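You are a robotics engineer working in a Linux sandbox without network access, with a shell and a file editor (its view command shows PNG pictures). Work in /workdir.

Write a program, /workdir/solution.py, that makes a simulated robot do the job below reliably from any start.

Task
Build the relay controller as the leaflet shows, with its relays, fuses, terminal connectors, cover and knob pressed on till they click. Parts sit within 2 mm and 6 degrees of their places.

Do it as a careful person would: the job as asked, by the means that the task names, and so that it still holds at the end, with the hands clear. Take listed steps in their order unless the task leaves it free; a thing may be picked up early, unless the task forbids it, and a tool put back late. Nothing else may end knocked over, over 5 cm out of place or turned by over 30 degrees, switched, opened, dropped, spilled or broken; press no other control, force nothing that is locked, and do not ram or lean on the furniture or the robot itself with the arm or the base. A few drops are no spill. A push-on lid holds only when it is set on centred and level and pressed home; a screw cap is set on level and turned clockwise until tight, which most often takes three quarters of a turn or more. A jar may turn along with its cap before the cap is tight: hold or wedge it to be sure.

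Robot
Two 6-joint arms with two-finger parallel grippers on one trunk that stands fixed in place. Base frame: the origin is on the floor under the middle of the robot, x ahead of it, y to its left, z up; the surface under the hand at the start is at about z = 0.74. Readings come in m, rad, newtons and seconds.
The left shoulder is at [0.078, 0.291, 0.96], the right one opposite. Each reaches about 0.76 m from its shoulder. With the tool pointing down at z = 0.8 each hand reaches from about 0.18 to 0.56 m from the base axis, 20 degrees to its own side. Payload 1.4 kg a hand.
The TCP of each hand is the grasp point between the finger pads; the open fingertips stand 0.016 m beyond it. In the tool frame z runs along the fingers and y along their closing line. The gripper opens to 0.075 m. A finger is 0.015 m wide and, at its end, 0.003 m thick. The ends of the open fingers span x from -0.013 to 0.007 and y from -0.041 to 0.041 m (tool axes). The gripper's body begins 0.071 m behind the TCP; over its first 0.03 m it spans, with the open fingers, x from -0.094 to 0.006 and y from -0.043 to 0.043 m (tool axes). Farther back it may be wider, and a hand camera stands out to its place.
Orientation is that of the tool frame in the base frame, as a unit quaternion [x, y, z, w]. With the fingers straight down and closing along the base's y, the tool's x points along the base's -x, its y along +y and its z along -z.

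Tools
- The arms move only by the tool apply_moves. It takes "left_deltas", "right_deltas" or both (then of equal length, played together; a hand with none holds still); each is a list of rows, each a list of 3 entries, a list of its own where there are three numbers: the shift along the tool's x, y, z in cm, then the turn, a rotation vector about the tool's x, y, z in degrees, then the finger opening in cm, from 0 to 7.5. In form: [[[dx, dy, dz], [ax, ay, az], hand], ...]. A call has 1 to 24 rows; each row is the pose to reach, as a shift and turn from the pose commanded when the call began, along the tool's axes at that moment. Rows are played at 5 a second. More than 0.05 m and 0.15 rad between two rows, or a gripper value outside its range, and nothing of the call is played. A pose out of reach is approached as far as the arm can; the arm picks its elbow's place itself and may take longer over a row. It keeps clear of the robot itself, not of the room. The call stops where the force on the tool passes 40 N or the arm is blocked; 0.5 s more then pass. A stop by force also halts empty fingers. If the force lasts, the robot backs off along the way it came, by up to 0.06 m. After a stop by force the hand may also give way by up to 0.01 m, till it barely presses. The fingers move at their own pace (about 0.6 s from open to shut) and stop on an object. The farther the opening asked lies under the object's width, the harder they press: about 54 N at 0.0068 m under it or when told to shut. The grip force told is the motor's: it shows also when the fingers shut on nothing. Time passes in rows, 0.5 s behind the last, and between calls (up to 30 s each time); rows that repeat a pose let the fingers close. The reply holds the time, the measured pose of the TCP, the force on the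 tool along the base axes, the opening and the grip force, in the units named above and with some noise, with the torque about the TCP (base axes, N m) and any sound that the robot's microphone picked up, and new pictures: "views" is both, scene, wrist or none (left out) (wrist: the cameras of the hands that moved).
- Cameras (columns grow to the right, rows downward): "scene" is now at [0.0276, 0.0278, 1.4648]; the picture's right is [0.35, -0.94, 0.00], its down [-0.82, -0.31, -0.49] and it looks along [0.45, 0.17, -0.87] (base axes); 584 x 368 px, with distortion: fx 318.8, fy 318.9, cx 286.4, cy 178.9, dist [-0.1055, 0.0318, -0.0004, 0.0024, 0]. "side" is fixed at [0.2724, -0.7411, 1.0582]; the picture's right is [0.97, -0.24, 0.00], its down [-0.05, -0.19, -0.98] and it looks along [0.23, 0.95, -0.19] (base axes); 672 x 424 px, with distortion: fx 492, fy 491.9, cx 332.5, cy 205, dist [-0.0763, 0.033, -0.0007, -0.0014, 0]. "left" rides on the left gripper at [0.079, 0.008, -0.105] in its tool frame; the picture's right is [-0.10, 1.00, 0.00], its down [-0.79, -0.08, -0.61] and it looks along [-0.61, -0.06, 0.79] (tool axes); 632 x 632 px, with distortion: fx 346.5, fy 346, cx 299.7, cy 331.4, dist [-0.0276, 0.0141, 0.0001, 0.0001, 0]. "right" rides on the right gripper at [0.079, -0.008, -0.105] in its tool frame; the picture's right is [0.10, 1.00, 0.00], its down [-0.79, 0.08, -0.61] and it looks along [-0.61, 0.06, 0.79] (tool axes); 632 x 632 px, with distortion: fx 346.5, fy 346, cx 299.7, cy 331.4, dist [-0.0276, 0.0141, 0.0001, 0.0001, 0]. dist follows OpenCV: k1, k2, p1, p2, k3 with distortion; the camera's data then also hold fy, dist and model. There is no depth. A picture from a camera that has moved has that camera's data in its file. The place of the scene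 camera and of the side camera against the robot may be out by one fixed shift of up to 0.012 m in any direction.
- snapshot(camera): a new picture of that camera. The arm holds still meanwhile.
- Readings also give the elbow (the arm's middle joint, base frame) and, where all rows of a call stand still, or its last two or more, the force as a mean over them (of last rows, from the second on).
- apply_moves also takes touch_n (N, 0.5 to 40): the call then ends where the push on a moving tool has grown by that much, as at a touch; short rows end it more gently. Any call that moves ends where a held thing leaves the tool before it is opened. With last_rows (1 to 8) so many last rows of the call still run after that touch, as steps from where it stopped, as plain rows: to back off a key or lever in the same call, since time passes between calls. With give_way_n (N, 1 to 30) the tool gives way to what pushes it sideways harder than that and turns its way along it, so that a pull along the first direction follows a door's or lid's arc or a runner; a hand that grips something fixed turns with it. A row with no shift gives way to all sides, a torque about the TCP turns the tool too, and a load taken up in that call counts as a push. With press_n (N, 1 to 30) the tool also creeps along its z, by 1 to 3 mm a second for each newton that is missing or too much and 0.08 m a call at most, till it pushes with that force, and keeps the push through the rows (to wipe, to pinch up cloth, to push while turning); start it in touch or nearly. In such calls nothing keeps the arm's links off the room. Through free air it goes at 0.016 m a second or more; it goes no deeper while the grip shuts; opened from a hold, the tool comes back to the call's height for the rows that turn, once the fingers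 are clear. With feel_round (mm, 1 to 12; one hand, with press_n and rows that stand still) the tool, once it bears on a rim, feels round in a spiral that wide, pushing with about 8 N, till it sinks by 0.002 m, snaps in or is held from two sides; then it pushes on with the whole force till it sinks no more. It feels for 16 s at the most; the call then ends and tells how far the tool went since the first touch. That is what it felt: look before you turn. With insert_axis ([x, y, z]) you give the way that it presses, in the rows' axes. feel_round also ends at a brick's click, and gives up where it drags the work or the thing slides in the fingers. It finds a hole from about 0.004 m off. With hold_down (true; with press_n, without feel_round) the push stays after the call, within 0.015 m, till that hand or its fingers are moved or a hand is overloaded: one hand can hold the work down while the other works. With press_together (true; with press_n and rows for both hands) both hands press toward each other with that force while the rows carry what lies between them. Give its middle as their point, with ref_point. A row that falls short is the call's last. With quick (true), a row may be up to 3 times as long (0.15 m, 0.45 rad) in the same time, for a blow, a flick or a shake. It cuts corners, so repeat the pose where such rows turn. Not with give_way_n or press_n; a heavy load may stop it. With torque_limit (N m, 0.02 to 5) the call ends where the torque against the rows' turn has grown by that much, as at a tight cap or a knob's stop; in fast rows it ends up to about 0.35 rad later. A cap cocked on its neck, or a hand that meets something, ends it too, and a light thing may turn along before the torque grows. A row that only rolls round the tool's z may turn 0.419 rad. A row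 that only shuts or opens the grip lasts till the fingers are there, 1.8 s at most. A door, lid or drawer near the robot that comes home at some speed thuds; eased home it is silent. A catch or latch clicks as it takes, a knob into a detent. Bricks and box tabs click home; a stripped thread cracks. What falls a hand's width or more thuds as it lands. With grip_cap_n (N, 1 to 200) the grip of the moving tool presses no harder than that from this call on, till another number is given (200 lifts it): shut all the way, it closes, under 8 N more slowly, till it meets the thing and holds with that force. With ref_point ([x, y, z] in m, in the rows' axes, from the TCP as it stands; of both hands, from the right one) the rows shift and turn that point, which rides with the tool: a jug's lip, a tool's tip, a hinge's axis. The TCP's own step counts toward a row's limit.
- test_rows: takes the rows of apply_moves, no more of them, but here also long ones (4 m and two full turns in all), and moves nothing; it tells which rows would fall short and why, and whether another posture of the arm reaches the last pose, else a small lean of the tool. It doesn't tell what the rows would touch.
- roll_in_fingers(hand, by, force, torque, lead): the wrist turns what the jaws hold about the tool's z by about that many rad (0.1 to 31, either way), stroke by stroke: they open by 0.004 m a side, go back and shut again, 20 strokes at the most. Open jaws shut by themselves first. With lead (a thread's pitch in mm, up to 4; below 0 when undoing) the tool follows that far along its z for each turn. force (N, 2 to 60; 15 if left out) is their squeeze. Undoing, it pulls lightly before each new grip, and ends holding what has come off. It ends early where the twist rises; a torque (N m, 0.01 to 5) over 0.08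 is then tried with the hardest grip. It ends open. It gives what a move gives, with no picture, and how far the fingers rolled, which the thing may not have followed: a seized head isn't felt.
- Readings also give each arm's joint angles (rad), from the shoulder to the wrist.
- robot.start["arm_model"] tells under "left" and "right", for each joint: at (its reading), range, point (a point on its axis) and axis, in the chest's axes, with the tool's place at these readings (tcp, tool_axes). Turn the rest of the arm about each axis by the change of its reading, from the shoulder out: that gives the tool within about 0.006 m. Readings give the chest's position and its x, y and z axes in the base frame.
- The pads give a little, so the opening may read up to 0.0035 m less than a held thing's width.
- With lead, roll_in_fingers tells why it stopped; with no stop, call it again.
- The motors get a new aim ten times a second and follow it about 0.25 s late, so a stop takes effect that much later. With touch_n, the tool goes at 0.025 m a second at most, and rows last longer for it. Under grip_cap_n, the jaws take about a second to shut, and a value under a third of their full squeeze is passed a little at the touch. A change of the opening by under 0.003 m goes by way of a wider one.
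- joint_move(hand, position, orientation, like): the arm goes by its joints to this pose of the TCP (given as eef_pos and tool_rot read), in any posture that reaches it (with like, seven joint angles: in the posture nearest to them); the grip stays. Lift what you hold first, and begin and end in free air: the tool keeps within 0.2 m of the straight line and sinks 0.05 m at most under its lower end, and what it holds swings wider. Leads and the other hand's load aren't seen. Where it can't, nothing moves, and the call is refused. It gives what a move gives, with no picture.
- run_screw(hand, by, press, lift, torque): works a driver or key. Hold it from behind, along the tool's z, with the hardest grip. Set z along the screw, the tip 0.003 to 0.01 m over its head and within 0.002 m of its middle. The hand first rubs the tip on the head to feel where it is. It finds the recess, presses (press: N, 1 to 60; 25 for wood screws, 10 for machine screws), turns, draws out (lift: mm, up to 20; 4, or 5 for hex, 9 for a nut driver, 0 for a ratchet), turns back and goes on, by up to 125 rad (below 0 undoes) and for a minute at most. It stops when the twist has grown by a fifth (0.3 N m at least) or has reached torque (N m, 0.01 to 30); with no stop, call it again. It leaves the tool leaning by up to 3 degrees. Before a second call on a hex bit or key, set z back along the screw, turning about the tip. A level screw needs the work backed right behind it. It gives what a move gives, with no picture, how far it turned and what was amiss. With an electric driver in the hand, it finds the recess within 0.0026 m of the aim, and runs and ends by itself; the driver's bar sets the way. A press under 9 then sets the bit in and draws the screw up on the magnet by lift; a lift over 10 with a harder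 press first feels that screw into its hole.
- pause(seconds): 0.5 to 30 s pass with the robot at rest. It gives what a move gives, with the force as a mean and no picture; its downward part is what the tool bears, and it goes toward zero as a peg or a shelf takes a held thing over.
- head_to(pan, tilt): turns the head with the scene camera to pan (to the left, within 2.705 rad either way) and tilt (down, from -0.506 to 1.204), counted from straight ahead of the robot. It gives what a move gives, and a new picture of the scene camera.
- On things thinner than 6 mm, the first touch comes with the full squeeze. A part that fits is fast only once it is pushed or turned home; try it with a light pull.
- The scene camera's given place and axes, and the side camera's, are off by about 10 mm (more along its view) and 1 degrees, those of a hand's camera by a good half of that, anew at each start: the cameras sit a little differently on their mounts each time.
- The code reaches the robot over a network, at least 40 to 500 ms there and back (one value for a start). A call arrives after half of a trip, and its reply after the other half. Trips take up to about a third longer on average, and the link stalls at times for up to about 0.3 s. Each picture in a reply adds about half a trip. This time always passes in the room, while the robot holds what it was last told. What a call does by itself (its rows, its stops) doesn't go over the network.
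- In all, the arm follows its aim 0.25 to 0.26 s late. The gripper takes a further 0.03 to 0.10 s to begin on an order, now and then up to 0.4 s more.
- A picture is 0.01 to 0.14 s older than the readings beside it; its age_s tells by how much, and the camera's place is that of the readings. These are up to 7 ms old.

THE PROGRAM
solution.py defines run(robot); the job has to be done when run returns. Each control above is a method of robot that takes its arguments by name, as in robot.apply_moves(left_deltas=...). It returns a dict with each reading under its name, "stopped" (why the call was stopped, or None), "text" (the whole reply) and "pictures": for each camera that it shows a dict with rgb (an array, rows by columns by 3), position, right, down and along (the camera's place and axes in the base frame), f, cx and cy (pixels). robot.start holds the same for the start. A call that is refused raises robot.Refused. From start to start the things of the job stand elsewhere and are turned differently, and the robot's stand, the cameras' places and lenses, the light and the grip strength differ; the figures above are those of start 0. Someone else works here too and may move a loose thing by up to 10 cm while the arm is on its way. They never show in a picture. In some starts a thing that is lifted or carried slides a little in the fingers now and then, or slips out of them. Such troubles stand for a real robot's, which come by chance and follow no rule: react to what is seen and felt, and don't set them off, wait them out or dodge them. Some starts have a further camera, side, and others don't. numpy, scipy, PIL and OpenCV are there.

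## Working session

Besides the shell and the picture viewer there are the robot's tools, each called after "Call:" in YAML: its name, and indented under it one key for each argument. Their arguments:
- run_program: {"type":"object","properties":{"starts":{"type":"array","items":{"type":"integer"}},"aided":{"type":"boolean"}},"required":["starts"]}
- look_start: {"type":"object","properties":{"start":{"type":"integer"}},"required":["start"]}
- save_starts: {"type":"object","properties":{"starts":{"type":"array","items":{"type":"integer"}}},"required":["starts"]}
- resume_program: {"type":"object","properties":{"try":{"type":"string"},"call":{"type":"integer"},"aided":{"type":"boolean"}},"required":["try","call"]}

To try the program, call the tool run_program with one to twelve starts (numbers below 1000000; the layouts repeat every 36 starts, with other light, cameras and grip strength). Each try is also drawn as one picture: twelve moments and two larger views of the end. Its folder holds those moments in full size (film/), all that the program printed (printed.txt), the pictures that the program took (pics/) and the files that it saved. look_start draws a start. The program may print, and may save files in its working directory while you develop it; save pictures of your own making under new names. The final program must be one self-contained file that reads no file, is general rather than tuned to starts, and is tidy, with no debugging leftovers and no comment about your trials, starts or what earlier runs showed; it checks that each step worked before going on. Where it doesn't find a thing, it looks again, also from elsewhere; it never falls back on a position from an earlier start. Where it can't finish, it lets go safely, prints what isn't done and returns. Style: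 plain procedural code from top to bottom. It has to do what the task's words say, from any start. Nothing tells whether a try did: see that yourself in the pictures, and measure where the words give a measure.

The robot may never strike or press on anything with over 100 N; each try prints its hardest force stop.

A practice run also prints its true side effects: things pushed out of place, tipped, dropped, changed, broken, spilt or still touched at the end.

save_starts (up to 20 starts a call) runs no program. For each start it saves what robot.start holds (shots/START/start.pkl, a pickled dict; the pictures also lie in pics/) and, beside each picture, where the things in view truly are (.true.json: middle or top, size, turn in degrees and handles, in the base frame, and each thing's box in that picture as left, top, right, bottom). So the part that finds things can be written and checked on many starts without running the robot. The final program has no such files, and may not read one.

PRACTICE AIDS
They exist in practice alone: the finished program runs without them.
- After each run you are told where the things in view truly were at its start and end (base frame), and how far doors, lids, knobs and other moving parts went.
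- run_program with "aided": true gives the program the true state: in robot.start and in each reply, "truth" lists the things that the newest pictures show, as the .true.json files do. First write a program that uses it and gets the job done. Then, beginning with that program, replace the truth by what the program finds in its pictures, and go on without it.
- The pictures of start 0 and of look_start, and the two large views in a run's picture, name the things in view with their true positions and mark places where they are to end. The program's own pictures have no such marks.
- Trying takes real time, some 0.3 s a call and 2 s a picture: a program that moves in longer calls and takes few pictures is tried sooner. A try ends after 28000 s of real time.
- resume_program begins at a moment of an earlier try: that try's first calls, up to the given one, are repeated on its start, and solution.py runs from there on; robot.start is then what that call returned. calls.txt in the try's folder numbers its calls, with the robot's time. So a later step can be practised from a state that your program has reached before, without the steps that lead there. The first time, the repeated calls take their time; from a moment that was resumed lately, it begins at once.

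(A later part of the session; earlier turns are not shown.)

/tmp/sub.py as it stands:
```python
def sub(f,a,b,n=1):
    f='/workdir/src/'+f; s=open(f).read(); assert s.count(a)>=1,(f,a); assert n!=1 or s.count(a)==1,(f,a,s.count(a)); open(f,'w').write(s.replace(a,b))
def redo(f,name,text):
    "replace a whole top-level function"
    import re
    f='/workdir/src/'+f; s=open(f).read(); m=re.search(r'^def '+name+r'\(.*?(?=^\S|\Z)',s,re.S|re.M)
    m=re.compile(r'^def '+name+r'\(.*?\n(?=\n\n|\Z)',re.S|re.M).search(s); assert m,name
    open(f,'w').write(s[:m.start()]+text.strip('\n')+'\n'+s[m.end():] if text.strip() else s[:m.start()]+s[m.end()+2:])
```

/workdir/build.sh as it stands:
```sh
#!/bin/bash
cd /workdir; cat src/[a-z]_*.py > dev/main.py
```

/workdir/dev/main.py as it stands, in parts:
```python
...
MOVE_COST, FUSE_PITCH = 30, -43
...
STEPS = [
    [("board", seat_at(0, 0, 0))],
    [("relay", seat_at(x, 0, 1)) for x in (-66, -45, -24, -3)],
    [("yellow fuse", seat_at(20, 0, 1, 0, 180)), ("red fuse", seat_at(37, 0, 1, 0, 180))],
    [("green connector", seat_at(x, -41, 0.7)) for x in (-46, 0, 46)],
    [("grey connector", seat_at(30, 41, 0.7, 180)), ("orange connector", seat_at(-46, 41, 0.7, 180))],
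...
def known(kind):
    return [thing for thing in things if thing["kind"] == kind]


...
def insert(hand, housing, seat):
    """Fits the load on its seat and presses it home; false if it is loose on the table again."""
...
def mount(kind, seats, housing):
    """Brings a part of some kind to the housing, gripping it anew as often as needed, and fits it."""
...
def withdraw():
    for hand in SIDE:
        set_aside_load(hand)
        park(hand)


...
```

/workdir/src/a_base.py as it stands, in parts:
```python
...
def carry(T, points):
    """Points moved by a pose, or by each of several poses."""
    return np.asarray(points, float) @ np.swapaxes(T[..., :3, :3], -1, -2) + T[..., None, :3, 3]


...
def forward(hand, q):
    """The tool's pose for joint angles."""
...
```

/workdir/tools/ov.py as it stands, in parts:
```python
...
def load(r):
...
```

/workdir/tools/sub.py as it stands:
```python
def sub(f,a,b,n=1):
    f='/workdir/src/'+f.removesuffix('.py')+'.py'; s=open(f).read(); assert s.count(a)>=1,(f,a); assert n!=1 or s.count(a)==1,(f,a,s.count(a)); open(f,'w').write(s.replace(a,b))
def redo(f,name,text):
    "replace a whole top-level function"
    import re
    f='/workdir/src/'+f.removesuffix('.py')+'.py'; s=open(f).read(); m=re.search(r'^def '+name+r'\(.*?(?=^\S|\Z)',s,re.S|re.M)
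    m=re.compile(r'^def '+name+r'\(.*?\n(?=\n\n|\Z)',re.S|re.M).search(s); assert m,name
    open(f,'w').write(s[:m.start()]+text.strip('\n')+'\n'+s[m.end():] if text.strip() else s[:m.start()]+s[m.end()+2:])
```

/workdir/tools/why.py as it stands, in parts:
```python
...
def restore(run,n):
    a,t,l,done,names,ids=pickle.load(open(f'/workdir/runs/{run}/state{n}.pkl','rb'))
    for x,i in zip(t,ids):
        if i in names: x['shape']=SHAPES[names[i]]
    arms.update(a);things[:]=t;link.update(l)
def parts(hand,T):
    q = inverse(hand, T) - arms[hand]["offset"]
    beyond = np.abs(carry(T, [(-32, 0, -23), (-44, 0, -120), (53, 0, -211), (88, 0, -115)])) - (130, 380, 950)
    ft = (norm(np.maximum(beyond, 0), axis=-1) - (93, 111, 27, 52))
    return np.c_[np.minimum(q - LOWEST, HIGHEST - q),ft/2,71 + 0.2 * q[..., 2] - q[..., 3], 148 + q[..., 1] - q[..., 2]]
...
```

View /workdir/start0/pics/000_side.png

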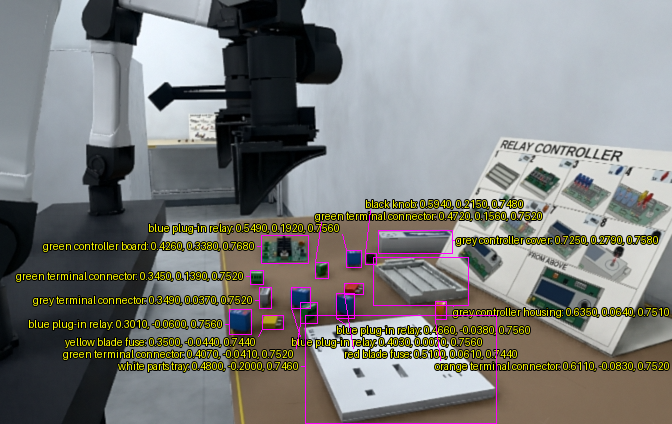

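```bash
cd /workdir && python - <<'E'
import sys; sys.path.insert(0,'tools')
from sub import sub, redo
sub('h_plan','''            pitches += [55] * makeshift + ([] if askew else [52] + [FUSE_PITCH] * upright)''','''            pitches += [55, -22, -31] * makeshift + ([] if askew else [52] + [FUSE_PITCH] * upright)''')
sub('a_base','''    beyond = np.abs(carry(T, [(-32, 0, -23), (-44, 0, -120), (53, 0, -211), (88, 0, -115)])) - (130, 380, 950)
    from_trunk = (norm(np.maximum(beyond, 0), axis=-1) - (93, 111, 27, 52)).min(-1)
''','''    balls = carry(forward(hand, q), [(-32, 0, -23), (-44, 0, -120), (53, 0, -211), (88, 0, -115)])
    from_trunk = (norm(np.maximum(np.abs(balls) - (130, 380, 950), 0), axis=-1) - (93, 111, 27, 52)).min(-1)
''')
E
./build.sh; n=$(grep -n "stopped" runs/042_start260/log.txt | cut -d: -f1); sed -n "$((n-14)),$((n+8))p" runs/042_start260/log.txt | cut -c1-150; grep -E "^6(6[5-9]|7[0-4]) " runs/042_start260/moves.txt | cut -c1-110
cat > solution.py <<'E'
import sys; sys.path.insert(0,'/workdir/dev')
import wrap
def then(robot):
    M=wrap.M; M.mount(*M.STEPS[0][0], M.known('housing')[0]); M.withdraw()
def run(robot): wrap.run(robot,resume=('042_start263',559),then=then)
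E
```

```text
 665 1345.9       seated_lift  -> 0.58  
 665 1345.9     = None  
 665 1345.9   = True  
 665 1345.9 = None  
 665 1345.9 CHECKPOINT 665
 665 1345.9 mount cover
 665 1345.9   locate cover
 665 1345.9     inspect <cover (569.7,508.4,740.0 y60.5)> 0
 668 1351.4         fit view668 cover share 0.99 (569.5,515.0,741.2 y60.0 t0.2) [ 5.7  3.4  1.2  0.2 -0.  -0.5]
 668 1351.4       notice view668 -> [<cover (569.5,515.0,740.0 y60.0)>]  
 668 1351.4     = True  
 668 1351.4   = <cover (569.5,515.0,740.0 y60.0)>  
 668 1351.4   plan <cover (569.5,515.0,740.0 y60.0)> -> [left w54 grip[  0. -20.   0.]@[-3.   0.  40.1] ->(327.0,616.8,756.0 y140.2) cost 0 goal 0 mar
 668 1351.4   take <cover (569.5,515.0,740.0 y60.0)>
 671 1355.9     !! {'stopped': 'stopped in row 9 (left hand): the force on the tool passed its limit at 40 N (the readings are from after the stop); t
 672 1358.3       refit view672 cover share 0.39 (584.6,516.7,743.8 y60.5 t0.5) [  9.  -12.2   3.8   0.4  -0.4   0.5]
 676 1362.3       refit view676 cover share 0.71 (583.1,523.9,741.3 y60.7 t0.3) [14.5 -7.3  1.3  0.2 -0.2  0.7]
 676 1362.3   = False  
 676 1362.3   locate cover
 676 1362.3     inspect <cover (569.5,515.0,740.0 y60.0)> 1
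 678 1365.2         fit view678 cover share 0.03 (572.2,511.1,739.0 y57.7 t0.2) [-2.1 -4.2 -1.   0.1 -0.2 -2.3]
 678 1365.2         best_fit view678 cover share 0.09 (783.0,583.2,729.6 y92.8 t0.6) 
 678 1365.2         fit view678 unit share 0.03 (331.1,619.1,739.1 y135.8 t0.3) [-1.7 -4.4 -0.9  0.3 -0.1 -4.3]
666 1348.3 left rows 4 F[-1.6 -1.9 -0.7] gap 22.9 pos [360.7 564.3 845.3] 
667 1351.4 left rows 12 F[-1.3  0.3 -0.1] gap 75.1 pos [509.2 472.2 918.5] 
669 1354.8 left rows 10 F[-2.5 -1.8 -0.7] gap 71.9 pos [567.  502.8 848.8] 
670 1355.9 left rows 2 F[-9.2 -2.2 -2. ] gap 71.9 pos [592.3 511.  862.9] 
671 1358.3 left rows 10 F[-5.6 -0.9 -1.3] gap 71.9 pos [585.5 507.7 821.9] {'stopped': 'stopped in row 9 (left
673 1360.0 left rows 2 F[-1.3 -1.1 -1. ] gap 71.9 pos [583.  505.4 837.9] 
674 1361.1 left rows 2 F[-4.1 -1.9 -1.7] gap 71.9 pos [598.5 512.1 862.7] 
```

Call:
resume_program:
  try: "042_start263"
  call: 559
  aided: true

```text
start 263: the program ran to its end; ended at 1122 s after 64 calls; force stops 0; side effects: none; picture: runs/043_start263/film.png
truly, at the start (base frame, m): grey controller housing middle [0.435, 0.175, 0.751], turned 149.0 degrees; green controller board middle [0.284, 0.483, 0.768], turned 93.0 degrees; blue plug-in relay middle [0.305, 0.086, 0.747], turned -106.0 degrees; blue plug-in relay middle [0.343, -0.22, 0.756], turned 86.0 degrees; blue plug-in relay middle [0.28, 0.147, 0.756], turned -16.0 degrees; blue plug-in relay middle [0.599, 0.184, 0.756], turned 88.0 degrees; yellow blade fuse middle [0.232, 0.042, 0.744], turned -120.0 degrees; red blade fuse middle [0.401, -0.221, 0.744], turned 109.0 degrees; green terminal connector middle [0.271, 0.287, 0.752], turned 176.0 degrees; green terminal connector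 middle [0.213, -0.077, 0.752], turned 104.0 degrees; green terminal connector middle [0.256, -0.089, 0.752], turned -78.0 degrees; orange terminal connector middle [0.252, -0.028, 0.752], turned -174.0 degrees; grey terminal connector middle [0.612, -0.089, 0.752], turned 91.0 degrees; grey controller cover middle [0.454, 0.357, 0.758], turned -173.0 degrees; black knob middle [0.224, 0.343, 0.748], turned 89.0 degrees; white parts tray middle [0.38, -0.05, 0.746], turned -90.0 degrees
truly, at the end (base frame, m): grey controller housing middle [0.437, 0.522, 0.751], turned 122.0 degrees; green controller board middle [0.437, 0.522, 0.777], turned 122.0 degrees; blue plug-in relay middle [0.461, 0.484, 0.768], turned 122.0 degrees; blue plug-in relay middle [0.439, 0.519, 0.768], turned 122.0 degrees; blue plug-in relay middle [0.472, 0.466, 0.768], turned 122.0 degrees; blue plug-in relay middle [0.45, 0.501, 0.768], turned 122.0 degrees; yellow blade fuse middle [0.427, 0.539, 0.766], turned -58.0 degrees; red blade fuse middle [0.417, 0.553, 0.767], turned -58.0 degrees; green terminal connector middle [0.496, 0.505, 0.764], turned 123.0 degrees; green terminal connector middle [0.447, 0.583, 0.764], turned 122.0 degrees; green terminal connector middle [0.472, 0.544, 0.764], turned 122.0 degrees; orange terminal connector middle [0.252, -0.028, 0.752], turned -174.0 degrees; grey terminal connector middle [0.612, -0.089, 0.752], turned 91.0 degrees; grey controller cover middle [0.454, 0.357, 0.758], turned -173.0 degrees; black knob middle [0.224, 0.343, 0.748], turned 89.0 degrees
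calls 623 clock 1122.1 cpu 6
```

```bash
cd /workdir && n=$(grep -n "stopped" runs/042_start260/log.txt | cut -d: -f1); sed -n "${n}p" runs/042_start260/log.txt | cut -c150-400;  sed -n "$((n+9)),$((n+26))p" runs/042_start260/log.txt | cut -c1-170; grep -E "^6(7[5-9]|8[0-9]) " runs/042_start260/moves.txt | cut -c1-90; cat > /tmp/a.py <<'E'
import sys; sys.path.insert(0,'/workdir/tools')
from why import *
import ov
restore('042_start260',665)
views,_=ov.load('042_start260')
for n in (668,672,676,678):
    v=views[n][0];print(n,v['stated'],parts('left',v['tool'][None])[0], [(t['centre'],t['yaw']) for t in views[n][2] or [] if 'cover' in t['name']])
print(known('leaflet')[0]['shape']['corners'][::2,:2].tolist())
E
python /tmp/a.py; python tools/ov.py r042_start260 668:f 672:f 676:f 678:f >/dev/null
```

```text
the commanded pose is now the measured one'} [-5.6 -0.9 -1.3]
 678 1365.2         best_fit view678 unit share 0.79 (287.3,601.5,726.5 y139.4 t5.3) 
 678 1365.2       notice view678 -> [<housing (287.3,601.5,740.0 y139.4)> <grey connector (489.4,440.8,740.0 y0.0)> <grey connector (606.2,343.3,740.0 y0.0)> <relay (509.
 678 1365.2         identify view678 relay share 0.20 (507.0,507.1,754.6 y55.1 rest3 t1.0) ['6.66', '6.64', '6.64']
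 678 1365.2     = False  
 678 1365.2     inspect <cover (569.5,515.0,740.0 y60.0)> 2
 680 1371.7         fit view680 cover share 0.95 (571.6,519.5,741.1 y60.4 t0.1) [ 4.9  0.5  1.1  0.  -0.1  0.5]
 680 1371.7       notice view680 -> [<cover (571.6,519.5,740.0 y60.4)>]  
 680 1371.7     = True  
 680 1371.7   = <cover (571.6,519.5,740.0 y60.4)>  
 680 1371.7   plan <cover (571.6,519.5,740.0 y60.4)> -> [left w54 grip[  0. -32.   0.]@[-4.2  0.  39.6] ->(427.0,238.0,740.0 y-60.0) cost 0 goal None margins [10 10]]  
 680 1371.7   take <cover (571.6,519.5,740.0 y60.4)>
 685 1382.2       refit view685 cover share 0.75 (573.0,517.1,739.3 y60.5 t0.5) [-1.4 -2.5 -0.7  0.1 -0.5  0.1]
 689 1390.7   = True  
 689 1390.7   set_down left (427.0,238.0,740.0 y-60.0) 10
 693 1400.3       refit view693 cover share 0.86 (430.5,235.0,769.5 y-59.5 t1.2) [ 0.8 -0.  -0.1  0.1  0.2  0.4]
 699 1412.0     let_go  -> <cover (427.6,238.7,740.2 y-59.8 t0.4)>  
 699 1412.0   = True  
 699 1412.0   locate cover
675 1362.3 left rows 2 F[8.2 1.6 0.6] gap 71.9 pos [589.3 510.5 855.2] 
677 1365.2 left rows 8 F[6.4 1.6 0.6] gap 74.5 pos [547.6 429.7 902.5] 
679 1371.7 left rows 15 F[1.2 0.2 0.1] gap 74.5 pos [512.8 544.5 924.6] 
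681 1376.3 left rows 15 F[-0.8 -0.2  0.4] gap 71.9 pos [564.7 502.7 858.1] 
682 1377.5 left rows 2 F[-4.5 -1.2 -0.8] gap 71.9 pos [591.8 511.4 843.1] 
683 1379.4 left rows 6 F[0.5 0.4 1.1] gap 71.9 pos [597.4 514.  844.1] 
684 1382.2 left rows 10 F[-1.4 -0.5 -0.6] gap 71.9 pos [594.8 510.5 821.3] 
686 1385.2 left rows 9 F[ 2.   0.5 -1.4] gap 71.9 pos [597.1 509.5 808.4] 
687 1387.3 left rows 7 F[1.4 0.1 0.1] gap 71.9 pos [595.1 510.4 797.6] 
688 1388.9 left rows 4 F[-1.9  0.3 -0.3] gap 71.9 pos [594.7 509.  793.3] 
689 1390.7 left rows 4 F[ 1.7 -0.8  1.3] gap 53.5 pos [595.3 509.3 793.9] 
668 [-20.7  28.9  84.7  35.6  90.   -2.7] [127.3  89.1  53.7  48.4  84.  114.3 146.6 127.4 117.9  94.8  52.3  92.2] [([0.595, 0.504, 0.758], 59.0)]
672 [-19.7  70.1  33.4  59.7 104.6  35. ] [128.3  47.9   2.4  24.3  69.4  82.  183.2 170.3 177.  159.3  18.  184.8] [([0.598, 0.505, 0.758], 59.0)]
676 [-20.3  65.3  32.8  59.  102.8  33.8] [127.7  52.7   1.8  25.   71.2  83.2 189.9 172.1 177.1 161.9  18.6 180.5] [([0.598, 0.505, 0.758], 59.0)]
678 [-12.   42.4  64.8  51.6 108.9  44. ] [136.   75.6  33.8  32.4  65.1  73.  160.4 146.8 165.4 144.6  32.3 125.6] [([0.598, 0.505, 0.758], 59.0)]
[[898.0, 84.0], [892.0, 342.0], [886.0, 450.0], [874.0, 450.0], [802.0, 426.0], [706.0, 390.0], [670.0, 372.0], [658.0, 360.0], [658.0, 318.0], [664.0, 252.0], [682.0, 90.0], [694.0, -6.0], [700.0, -30.0], [712.0, -42.0], [826.0, -48.0], [898.0, -48.0]]
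```

View /workdir/v.png

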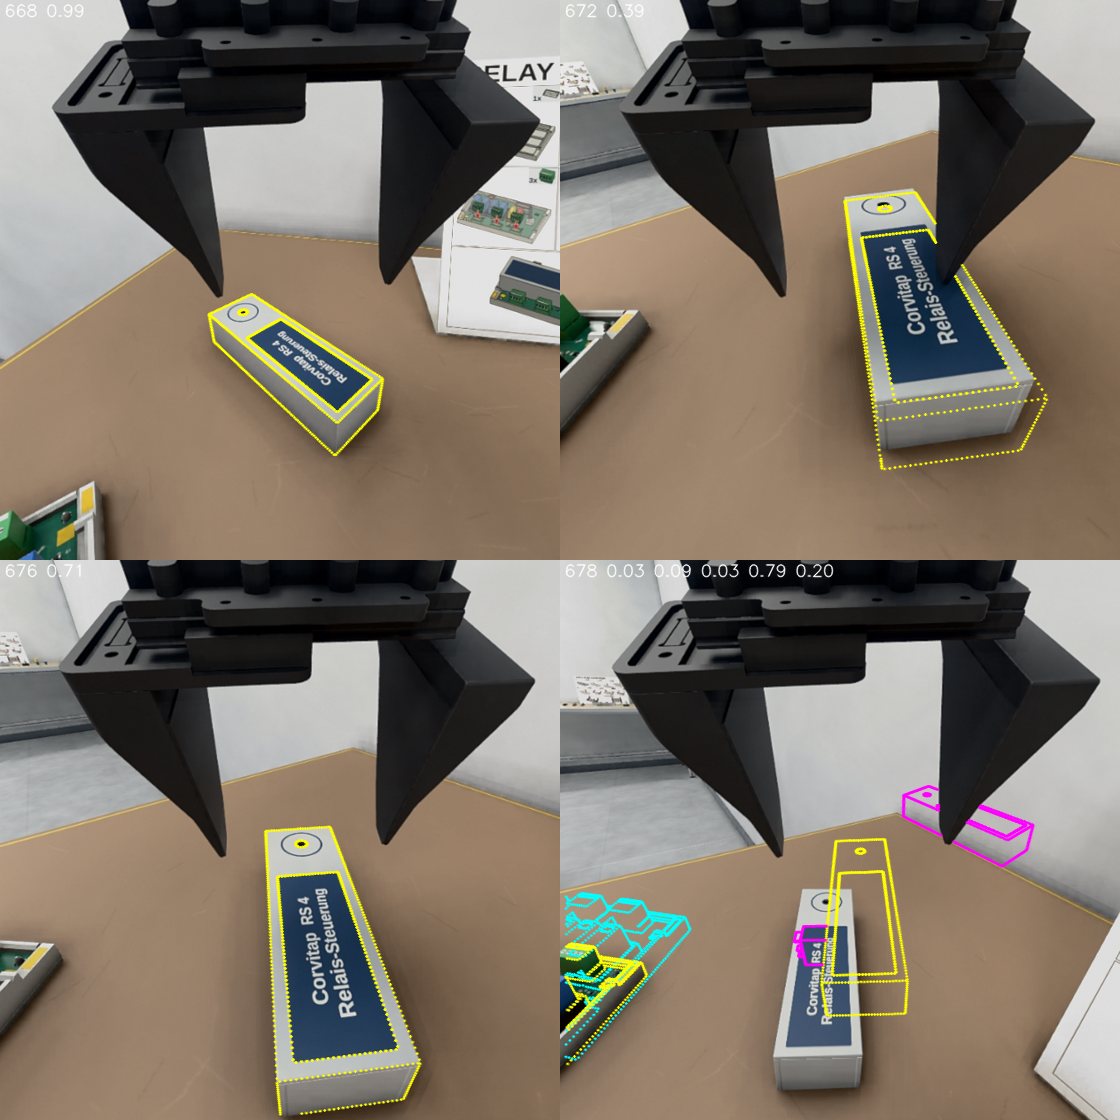

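```bash
cd /workdir && cat > solution.py <<'E'
import numpy as np
def run(robot):
    for r in (robot.start,robot.pause(seconds=0.5),robot.pause(seconds=2)):
        print(np.degrees(r['left_joint angles']).round(1),r['left_eef_pos'],r['left_elbow'],r['left_force'])
E
```

```text
(no output)
```

Call:
resume_program:
  try: "042_start260"
  call: 677

```text
start 260: the program ran to its end; ended at 1369 s after 2 calls; force stops 1, the hardest at 40 N; side effects: none; picture: runs/044_start260/film.png
truly, at the start (base frame, m): grey controller housing middle [0.503, 0.178, 0.751], turned 159.0 degrees; green controller board middle [0.368, 0.445, 0.768], turned -30.0 degrees; blue plug-in relay middle [0.623, -0.003, 0.756], turned 1.0 degrees; blue plug-in relay middle [0.587, -0.241, 0.756], turned -23.0 degrees; blue plug-in relay middle [0.286, -0.114, 0.756], turned -19.0 degrees; blue plug-in relay middle [0.357, 0.108, 0.756], turned 154.0 degrees; yellow blade fuse middle [0.279, 0.06, 0.744], turned 69.0 degrees; red blade fuse middle [0.448, 0.036, 0.744], turned 51.0 degrees; green terminal connector middle [0.585, -0.014, 0.752], turned 33.0 degrees; green terminal connector middle [0.247, 0.127, 0.752], turned 67.0 degrees; green terminal connector middle [0.407, -0.239, 0.752], turned 132.0 degrees; orange terminal connector middle [0.301, -0.021, 0.752], turned -135.0 degrees; grey terminal connector middle [0.353, 0.166, 0.752], turned -30.0 degrees; grey controller cover middle [0.595, 0.504, 0.758], turned 59.0 degrees; black knob middle [0.281, 0.246, 0.748], turned 31.0 degrees; white parts tray middle [0.43, -0.1, 0.746], turned -90.0 degrees
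truly, at the end (base frame, m): grey controller housing middle [0.36, 0.609, 0.751], turned 139.0 degrees; green controller board middle [0.359, 0.609, 0.777], turned 139.0 degrees; blue plug-in relay middle [0.378, 0.593, 0.768], turned 138.0 degrees; blue plug-in relay middle [0.362, 0.607, 0.768], turned 139.0 degrees; blue plug-in relay middle [0.393, 0.579, 0.768], turned 138.0 degrees; blue plug-in relay middle [0.409, 0.566, 0.768], turned 139.0 degrees; yellow blade fuse middle [0.344, 0.623, 0.766], turned -41.0 degrees; red blade fuse middle [0.332, 0.634, 0.766], turned -41.0 degrees; green terminal connector middle [0.386, 0.64, 0.764], turned 138.0 degrees; green terminal connector middle [0.421, 0.61, 0.764], turned 138.0 degrees; green terminal connector middle [0.352, 0.671, 0.764], turned 138.0 degrees; orange terminal connector middle [0.367, 0.548, 0.764], turned 139.0 degrees; grey terminal connector middle [0.31, 0.598, 0.764], turned 138.0 degrees; grey controller cover middle [0.598, 0.505, 0.758], turned 59.0 degrees; black knob middle [0.281, 0.246, 0.748], turned 31.0 degrees; leaflet middle [0.797, 0.158, 0.873], turned -85.0 degrees
[-12.1  42.4   0.   64.8  52.4 108.8  43.9] [0.5474, 0.4297, 0.9022] [0.2549, 0.3411, 1.1514] [7.7, 0.8, 0.4]
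[-12.1  42.4   0.   64.9  51.5 108.8  43.9] [0.5509, 0.4302, 0.9035] [0.2549, 0.3411, 1.1514] [7.1, 0.9, 0.8]
[-12.1  42.3   0.   65.4  51.5 108.8  43.9] [0.5489, 0.4297, 0.9012] [0.2516, 0.3439, 1.1552] [6.4, 1.2, 1.3]
```

```bash
cd /workdir; ls; wc -l src/*.py; cat src/a_base.py
```

```text
Gt.pkl
build.sh
dev
devsol.py
fallback_040.py
ffit.pkl
lay_a.png
lay_b.png
pics
runs
shots
solution.py
src
src_036
src_039
start0
state_a.pkl
state_b.pkl
state_c.pkl
state_d.pkl
state_e.pkl
state_f.pkl
state_g.pkl
state_h.pkl
state_i.pkl
state_j.pkl
stiff.pkl
tools
v.png
v2.png
v3.png
  140 src/a_base.py
  139 src/b_shapes.py
  279 src/c_vision.py
  183 src/d_motion.py
   81 src/e_calib.py
   94 src/f_parts.py
   69 src/g_room.py
  165 src/h_plan.py
   25 src/i_unit.py
  176 src/j_world.py
  381 src/k_hands.py
  264 src/l_fit.py
 1996 total
"""Builds the relay controller: board, relays, fuses, connectors, cover and knob.

Lengths are in mm, angles in degrees, and a pose is a 4 x 4 matrix in the base frame.
"""
from functools import cache

import cv2
import numpy as np
from numpy.linalg import inv, norm
from scipy.linalg import eigh
from scipy.optimize import least_squares
from scipy.spatial import ConvexHull
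from scipy.spatial.transform import Rotation

X, Y, Z = 0, 1, 2
UP = np.array([0.0, 0.0, 1.0])
TABLE_Z = 740.0

link = {}     # the robot and its latest reply
arms = {}     # for each hand: its calibration, its finger opening and what it holds
things = []   # what is known to be on the table


# ---------------------------------------------------------------- geometry

def identities(shape):
    return np.tile(np.eye(4), tuple(shape) + (1, 1))


def shift(x, y, z):
    T = identities(np.broadcast(x, y, z).shape)
    T[..., 0, 3], T[..., 1, 3], T[..., 2, 3] = x, y, z
    return T


def turn(axis, degrees):
    a = np.radians(degrees)
    i, j = (axis + 1) % 3, (axis + 2) % 3
    T = identities(np.shape(a))
    T[..., i, i] = T[..., j, j] = np.cos(a)
    T[..., j, i], T[..., i, j] = np.sin(a), -np.sin(a)
    return T


def frame(R, position):
    T = np.eye(4)
    T[:3, :3], T[:3, 3] = R, position
    return T


def twist(v):
    """The pose for a shift and a rotation vector."""
    return frame(Rotation.from_rotvec(v[3:], degrees=True).as_matrix(), v[:3])


def untwist(T):
    return np.r_[T[:3, 3], Rotation.from_matrix(T[:3, :3]).as_rotvec(degrees=True)]


def carry(T, points):
    """Points moved by a pose, or by each of several poses."""
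    return np.asarray(points, float) @ np.swapaxes(T[..., :3, :3], -1, -2) + T[..., None, :3, 3]


def unit(v):
    return v / (norm(v, axis=-1, keepdims=True) + 1e-12)


def lattice(*axes):
    return np.stack(np.meshgrid(*axes, indexing="ij"), -1).reshape(-1, len(axes))


def spread(half, step):
    n = int(np.ceil(half / step))
    return np.arange(-n, n + 1) * float(step)


def heading(v):
    return np.degrees(np.arctan2(v[..., 1], v[..., 0]))


def slant(a, b):
    """The angle between two directions."""
    return np.degrees(np.arccos(np.clip((unit(a) * unit(b)).sum(-1), -1, 1)))


# ---------------------------------------------------------------- the arms' joints

SIDE = {"left": 1, "right": -1}
DOWN = np.diag([-1.0, 1.0, -1.0, 1.0])
UPPER_ARM, FOREARM, FOREARM_BEND = 264.0, np.hypot(245, 60), np.degrees(np.arctan2(60, 245))
LOWEST = np.array([-148.0, -88, 31, -82, 6, -117])
HIGHEST = np.array([173.0, 118, 175, 84, 174, 117])
STIFFNESS = np.array([80.0, 80, 80, 10, 10, 10])   # N m per rad


def shoulder(hand):
    return np.array([60.0, 300.0 * SIDE[hand], 960.0])


def forward(hand, q):
    """The tool's pose for joint angles."""
    s, q = SIDE[hand], np.moveaxis(q, -1, 0)
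    return (shift(*shoulder(hand)) @ turn(Z, -s * q[0]) @ shift(20, 0, 0) @ turn(Y, q[1])
            @ shift(0, 0, UPPER_ARM) @ turn(Y, q[2]) @ shift(-60, 0, 245) @ turn(Y, q[3] - 180)
            @ shift(0, 0, -74) @ turn(X, s * (q[4] - 90)) @ turn(Z, s * q[5])
            @ shift(-44, 0, -166.5) @ DOWN)


def inverse(hand, T):
    """The joint angles for a tool's pose; beyond reach the elbow comes out straight."""
    s = SIDE[hand]
    wrist = (T @ np.array([-44, 0, -166.5, 1]))[..., :3] - shoulder(hand)
    swing = heading(wrist)
    local = turn(Z, -swing) @ T
    pitch = np.arctan2(local[..., 0, 2], -local[..., 2, 2])
    lean = np.degrees(np.arcsin(np.clip(local[..., 1, 2], -1, 1)))
    out = np.hypot(wrist[..., 0], wrist[..., 1]) - 20 - 74 * np.sin(pitch)
    rise = wrist[..., 2] + 74 * np.cos(pitch)
    bend = np.arccos(np.clip((out ** 2 + rise ** 2 - UPPER_ARM ** 2 - FOREARM ** 2)
                             / (2 * UPPER_ARM * FOREARM), -1, 1))
    upper = np.degrees(np.arctan2(out, rise)
                       - np.arctan2(FOREARM * np.sin(bend), UPPER_ARM + FOREARM * np.cos(bend)))
    elbow, pitch = np.degrees(bend) + FOREARM_BEND, np.degrees(pitch)
    roll = heading((turn(X, -lean) @ turn(Y, pitch) @ local @ DOWN)[..., :2, 0])
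    return np.stack([-s * swing, upper, elbow, 180 - pitch - upper - elbow, 90 + s * lean, s * roll], -1)


def pointing(yaw, pitch=0.0, lean=0.0):
    """The tool turned down, its camera facing along yaw and its fingers pitched that way."""
    return turn(Z, yaw) @ turn(Y, -np.asarray(pitch)) @ turn(X, lean) @ DOWN


def leeway(hand, T):
    """How many degrees the joints have to spare at a pose; less where the hand nears the trunk or the upper arm."""
    q = inverse(hand, T) - arms[hand]["offset"]
    balls = carry(forward(hand, q), [(-32, 0, -23), (-44, 0, -120), (53, 0, -211), (88, 0, -115)])
    from_trunk = (norm(np.maximum(np.abs(balls) - (130, 380, 950), 0), axis=-1) - (93, 111, 27, 52)).min(-1)
    stretched, folded = 71 + 0.2 * q[..., 2] - q[..., 3], 148 + q[..., 1] - q[..., 2]
    return np.min([np.minimum(q - LOWEST, HIGHEST - q).min(-1), from_trunk / 2, stretched, folded], axis=0)
```

```bash
cd /workdir; cat src/h_plan.py
```

```text
# ---------------------------------------------------------------- planning

BUILDER = "left"   # the hand that fits the parts; the other one only brings them within its reach
MOVE_COST, FUSE_PITCH = 30, -43
LARGE = ("housing", "board", "cover", "tray")
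HANDLES = {"housing": slab(0, 0, 40, 16.5, (4, 8.9), SHELL), "board": slab(0, 0, 25, 17.2, (0, 10.7), SOCKET)}
DEPTHS = {"housing": [4.4], "board": [8], "cover": [13], "relay": [9], "knob": [11], "fuse": [14],
          "connector": [11, 6.5]}
WORK_ZONE = np.array([(-100, -68), (175, 68)])   # corners around the housing, with room for the tilted hand


def family(kind):
    return kind.split()[-1]


def rest_of(pose):
    """The one of the plain attitudes that a pose is nearest to."""
    return RESTS[(RESTS[:, 2, :3] @ pose[2, :3]).argmax()]


def grip_on(corners, attitude, depth, pitch, lean=0, along=0):
    """The tool's pose and opening for gripping a solid, seen in an attitude in which the fingers close along y."""
    box = carry(attitude, corners)
    (x, y, _), (length, width, _) = (box.min(0) + box.max(0)) / 2, np.ptp(box, axis=0)
    share = np.clip(pitch / 43, -1, 1)
    x += along + share * (np.clip(length / 2 - 3.2, 0, 5) if pitch < 50 else 52 - pitch) - 2 * (1 - abs(share))
    z = box[:, 2].max() - max(depth, 7 * bool(lean) + width / 2 * np.tan(np.radians(abs(lean)))) + 2.5 * abs(share)
    return inv(attitude) @ shift(x, y, z) @ pointing(0, pitch, lean) @ shift(-1.3, 0, -16), round(width)


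def grips_at_rest(kind, rest, makeshift):
    """Ways to grip a thing lying in some attitude: tool pose in its frame, width, cost, and if it suits fitting."""
    upright, sort, shape, grips = bool(rest[2, 2] > 0.5), family(kind), SHAPES[kind], []
    for yaw in range(0, 360, 180 if kind in LARGE else 15):
        attitude, askew = turn(Z, yaw) @ rest, 0 if sort == "knob" and upright else abs((yaw + 45) % 90 - 45)
        endwise = abs(attitude[1, 2]) > 0.75
        corners = shape["corners"] if endwise or askew else HANDLES.get(kind, shape["solids"][0])[0]
        depths = DEPTHS[sort] if upright else [min(np.ptp(carry(rest, corners)[:, 2]) - 1, 12)]
        pitches = [0, 32, 45, 52] * makeshift if askew else [0, 10, 20, -12] + [32, 45] * (sort != "board")
        if kind not in LARGE:
            pitches += [55, -22, -31] * makeshift + ([] if askew else [52] + [FUSE_PITCH] * upright)
        leans = [0, -14, 14, -22, 22] if sort == "cover" and makeshift else [0]
        places = [0, -35, 35, -65, 65] if sort == "cover" else [0, -35, 35] if kind in LARGE else [0]
        for depth, pitch, lean, along in lattice(depths, pitches, leans, places):
            grip, width = grip_on(corners, attitude, depth, pitch, lean, along)
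            fits = upright and not (lean or along or askew) and (width > 20 or sort not in ("relay", "fuse"))
            fits = fits and (abs(pitch) <= 20 if kind in LARGE else pitch in (0, FUSE_PITCH * (sort == "fuse")))
            cost = 25 * endwise + 4 * (depth < depths[0]) + abs(lean) + askew + abs(along) / 3
            grips.append((grip, width, cost, fits))
    if sort == "housing" and makeshift:
        for x, yaw, pitch in lattice([-85, 85], [-90, 90], [0, 20, 32, 45]):
            grips.append((*grip_on(slab(x, 0, 5, 9, (0, 16), SHELL)[0], turn(Z, yaw), 11, pitch), 40, False))
    return grips


def efforts(hand, layers, poses, grips, widths):
    """How awkward it is for a hand to hold a thing at each pose in each grip, and the room that it has there."""
    tools = poses[:, None] @ grips
    cost, grades, spare = np.full(tools.shape[:2], np.inf), np.zeros(tools.shape[:2], int), np.zeros(tools.shape[:2])
    steep = tools[..., 2, 2] < -0.55
    spare[steep] = np.minimum(leeway(hand, tools[steep]), leeway(hand, shift(0, 0, 25) @ tools[steep]))
    for width in np.unique(widths):
        chosen = (spare > 0.5) & (widths == width)
        if chosen.any():
            grades[chosen] = room(layers, tools[chosen], gripper_points(width))
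            cost[chosen] = (MARGIN_COSTS[grades[chosen]] + 60 / (spare[chosen] + 1)
                            + slant(tools[chosen][:, :3, 2], -UP) / 6)
    return cost, grades


def free_places(thing, layers, rests, wanted=lambda spots: True):
    """Poses at which a thing may be set down on the table in some attitudes, with room to grip it anew."""
    spots, shape = lattice(np.arange(235.0, 540, 12), np.arange(-230.0, 680, 12)), thing["shape"]
    free = cv2.distanceTransform((layers[0] == 0).astype(np.uint8), cv2.DIST_L2, 3).take(cells(spots))
    free = np.minimum(free, 90) * on_table(spots[:, None], 45) * wanted(spots)
    merit = free - norm(spots - (330, 120), axis=1) / 40
    spots = spots[[k for k in best_distinct(merit, spots[:, None], 50, 26) if free[k] > 0]]
    poses = []
    for rest in rests:
        turned = np.array([resting(shape, turn(Z, yaw) @ rest, np.zeros(3), TABLE_Z) for yaw in range(0, 360, 30)])
        placed, foot = (shift(*spots.T, 0)[:, None] @ turned).reshape(-1, 4, 4), footprint(shape, rest, 6)
        poses.append(placed[(room(layers, placed, foot) == len(layers)) & on_table(carry(placed, foot), 10)])
    return np.concatenate(poses)


def over_tray(points):
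    """Which of some points lie over the tray."""
    over = [(np.abs(carry(inv(tray["pose"]), points)[:, :2]) < tray["shape"]["high"][:2] - 4).all(1)
            for tray in known("tray")]
    return np.any([np.zeros(len(points), bool), *over], axis=0)


def may_stick(thing):
    """True of a fuse that stands with its blades in the tray."""
    return family(thing["kind"]) == "fuse" and thing["pose"][2, 2] > 0.9 and over_tray(outskirts(thing)).any()


def plan(thing, goals, goal_costs, fitting):
    """The first move on the cheapest way, by way of free places, to bring a thing to one of the goal poses; or None."""
    layers, rest, count = relief(thing), rest_of(thing["pose"]), len(goals)
    rests = [RESTS[0]] if rest[2, 2] > 0.5 else [RESTS[0], rest] if rest[2, 2] > -0.5 else RESTS[[0, 1, 5]]
    stable = rests
    if family(thing["kind"]) == "fuse":
        rests, stable = np.unique([rest, *RESTS[:3]], axis=0), RESTS[0 if may_stick(thing) else 1:3]
    for staged, makeshift, most_moves in ((False, False, 2), (True, False, 7), (True, True, np.inf)):
        ways = [grip for each in rests for grip in grips_at_rest(thing["kind"], each, makeshift)]
        grips, widths, costs, fits = map(np.array, zip(*ways))
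        poses = np.concatenate([goals, [thing["pose"]]] + ([free_places(thing, layers, stable)] if staged else []))
        cost, grades = map(np.array, zip(*[efforts(hand, layers, poses, grips, widths) for hand in SIDE]))
        for tried in thing.get("tried", []):
            cost[:, count] += 15 * (np.abs(grips - tried).max((1, 2)) < 0.01)
        if may_stick(thing):   # the other hand needs the greater part of the tray
            on_own_side = np.array(list(SIDE.values())) * (thing["pose"] - known("tray")[0]["pose"])[1, 3] > 0
            cost[~on_own_side, count] = np.inf
        if fitting:
            cost[:, :count] += np.where(fits & (np.array(list(SIDE)) == BUILDER)[:, None, None], 0, np.inf)
        left_to_do = np.r_[goal_costs - np.min(goal_costs), np.full(len(poses) - count, np.inf)]
        for _ in range(4):
            onward = cost + left_to_do[:, None] + costs
            onward[:, count] = np.inf
            total = cost + onward.min(1, keepdims=True) + MOVE_COST
            left_to_do[count:] = total.min((0, 2))[count:]
        if left_to_do[count] < most_moves * MOVE_COST:
            hand, grip = np.unravel_index(total[:, count].argmin(), (len(SIDE), len(grips)))
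            target = onward[hand, :, grip].argmin()
            return dict(hand=list(SIDE)[hand], grip=grips[grip], width=widths[grip], target=poses[target],
                        goal=target if target < count else None, margins=MARGINS[grades[hand, [count, target], grip]])
    return None


def distance_to_zone(sites, points):
    """How far the nearest of some points lies outside the work zone of a housing at each site."""
    local = carry(inv(sites), points)[..., :2]
    return norm(np.maximum(0, np.maximum(WORK_ZONE[0] - local, local - WORK_ZONE[1])), axis=-1).min(-1)


def outskirts(thing):
    return carry(thing["pose"], thing["shape"]["points"][::7])


def site_costs(housing, sites):
    """How ill each pose of the housing suits the work to be done on it, counting what would have to be cleared away."""
    out = sites[:, :2, 3] - shoulder(BUILDER)[:2]
    cost = ((norm(out, axis=1) - 375) / 18) ** 2 + (np.einsum("ni,ni->n", unit(out), sites[:, :2, 0]) / 0.17) ** 2
    tools = np.concatenate([shift(np.array([20, 37]), 0, 27) @ pointing(0, FUSE_PITCH) @ shift(0, 0, -16)]
                           + [shift(x, y, 42) @ pointing(np.array([0, 180])) for x in (-60, 60) for y in (-41, 41)])
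    cost += 150 / np.maximum(leeway(BUILDER, sites[:, None] @ tools).min(1), 1e-3)
    cost[~on_table(carry(sites, housing["shape"]["corners"]), 20)] = np.inf
    for thing in things:
        if thing is not housing:
            distance = distance_to_zone(sites, outskirts(thing))
            clearing = {"tray": 1e4, "leaflet": 1e4, "board": 70, "cover": 60}.get(thing["kind"], 30)
            cost += np.where(distance > 0, 6 * np.exp(-distance / 15), clearing)
    return cost


def best_sites(housing):
    """The poses for the housing that suit the work best, and their costs."""
    radius, bearing, yaw = lattice(np.arange(320, 461, 14), np.arange(-50, 51, 2.5), [-105, -90, -75, 75, 90, 105]).T
    sites = shift(*shoulder(BUILDER)[:2], TABLE_Z) @ turn(Z, bearing) @ shift(radius, 0, 0) @ turn(Z, yaw)
    cost = site_costs(housing, sites)
    chosen = best_distinct(-cost, carry(sites, [(-90, 0, 0), (90, 0, 0)]), 30, 8)
    return sites[chosen], cost[chosen]
```

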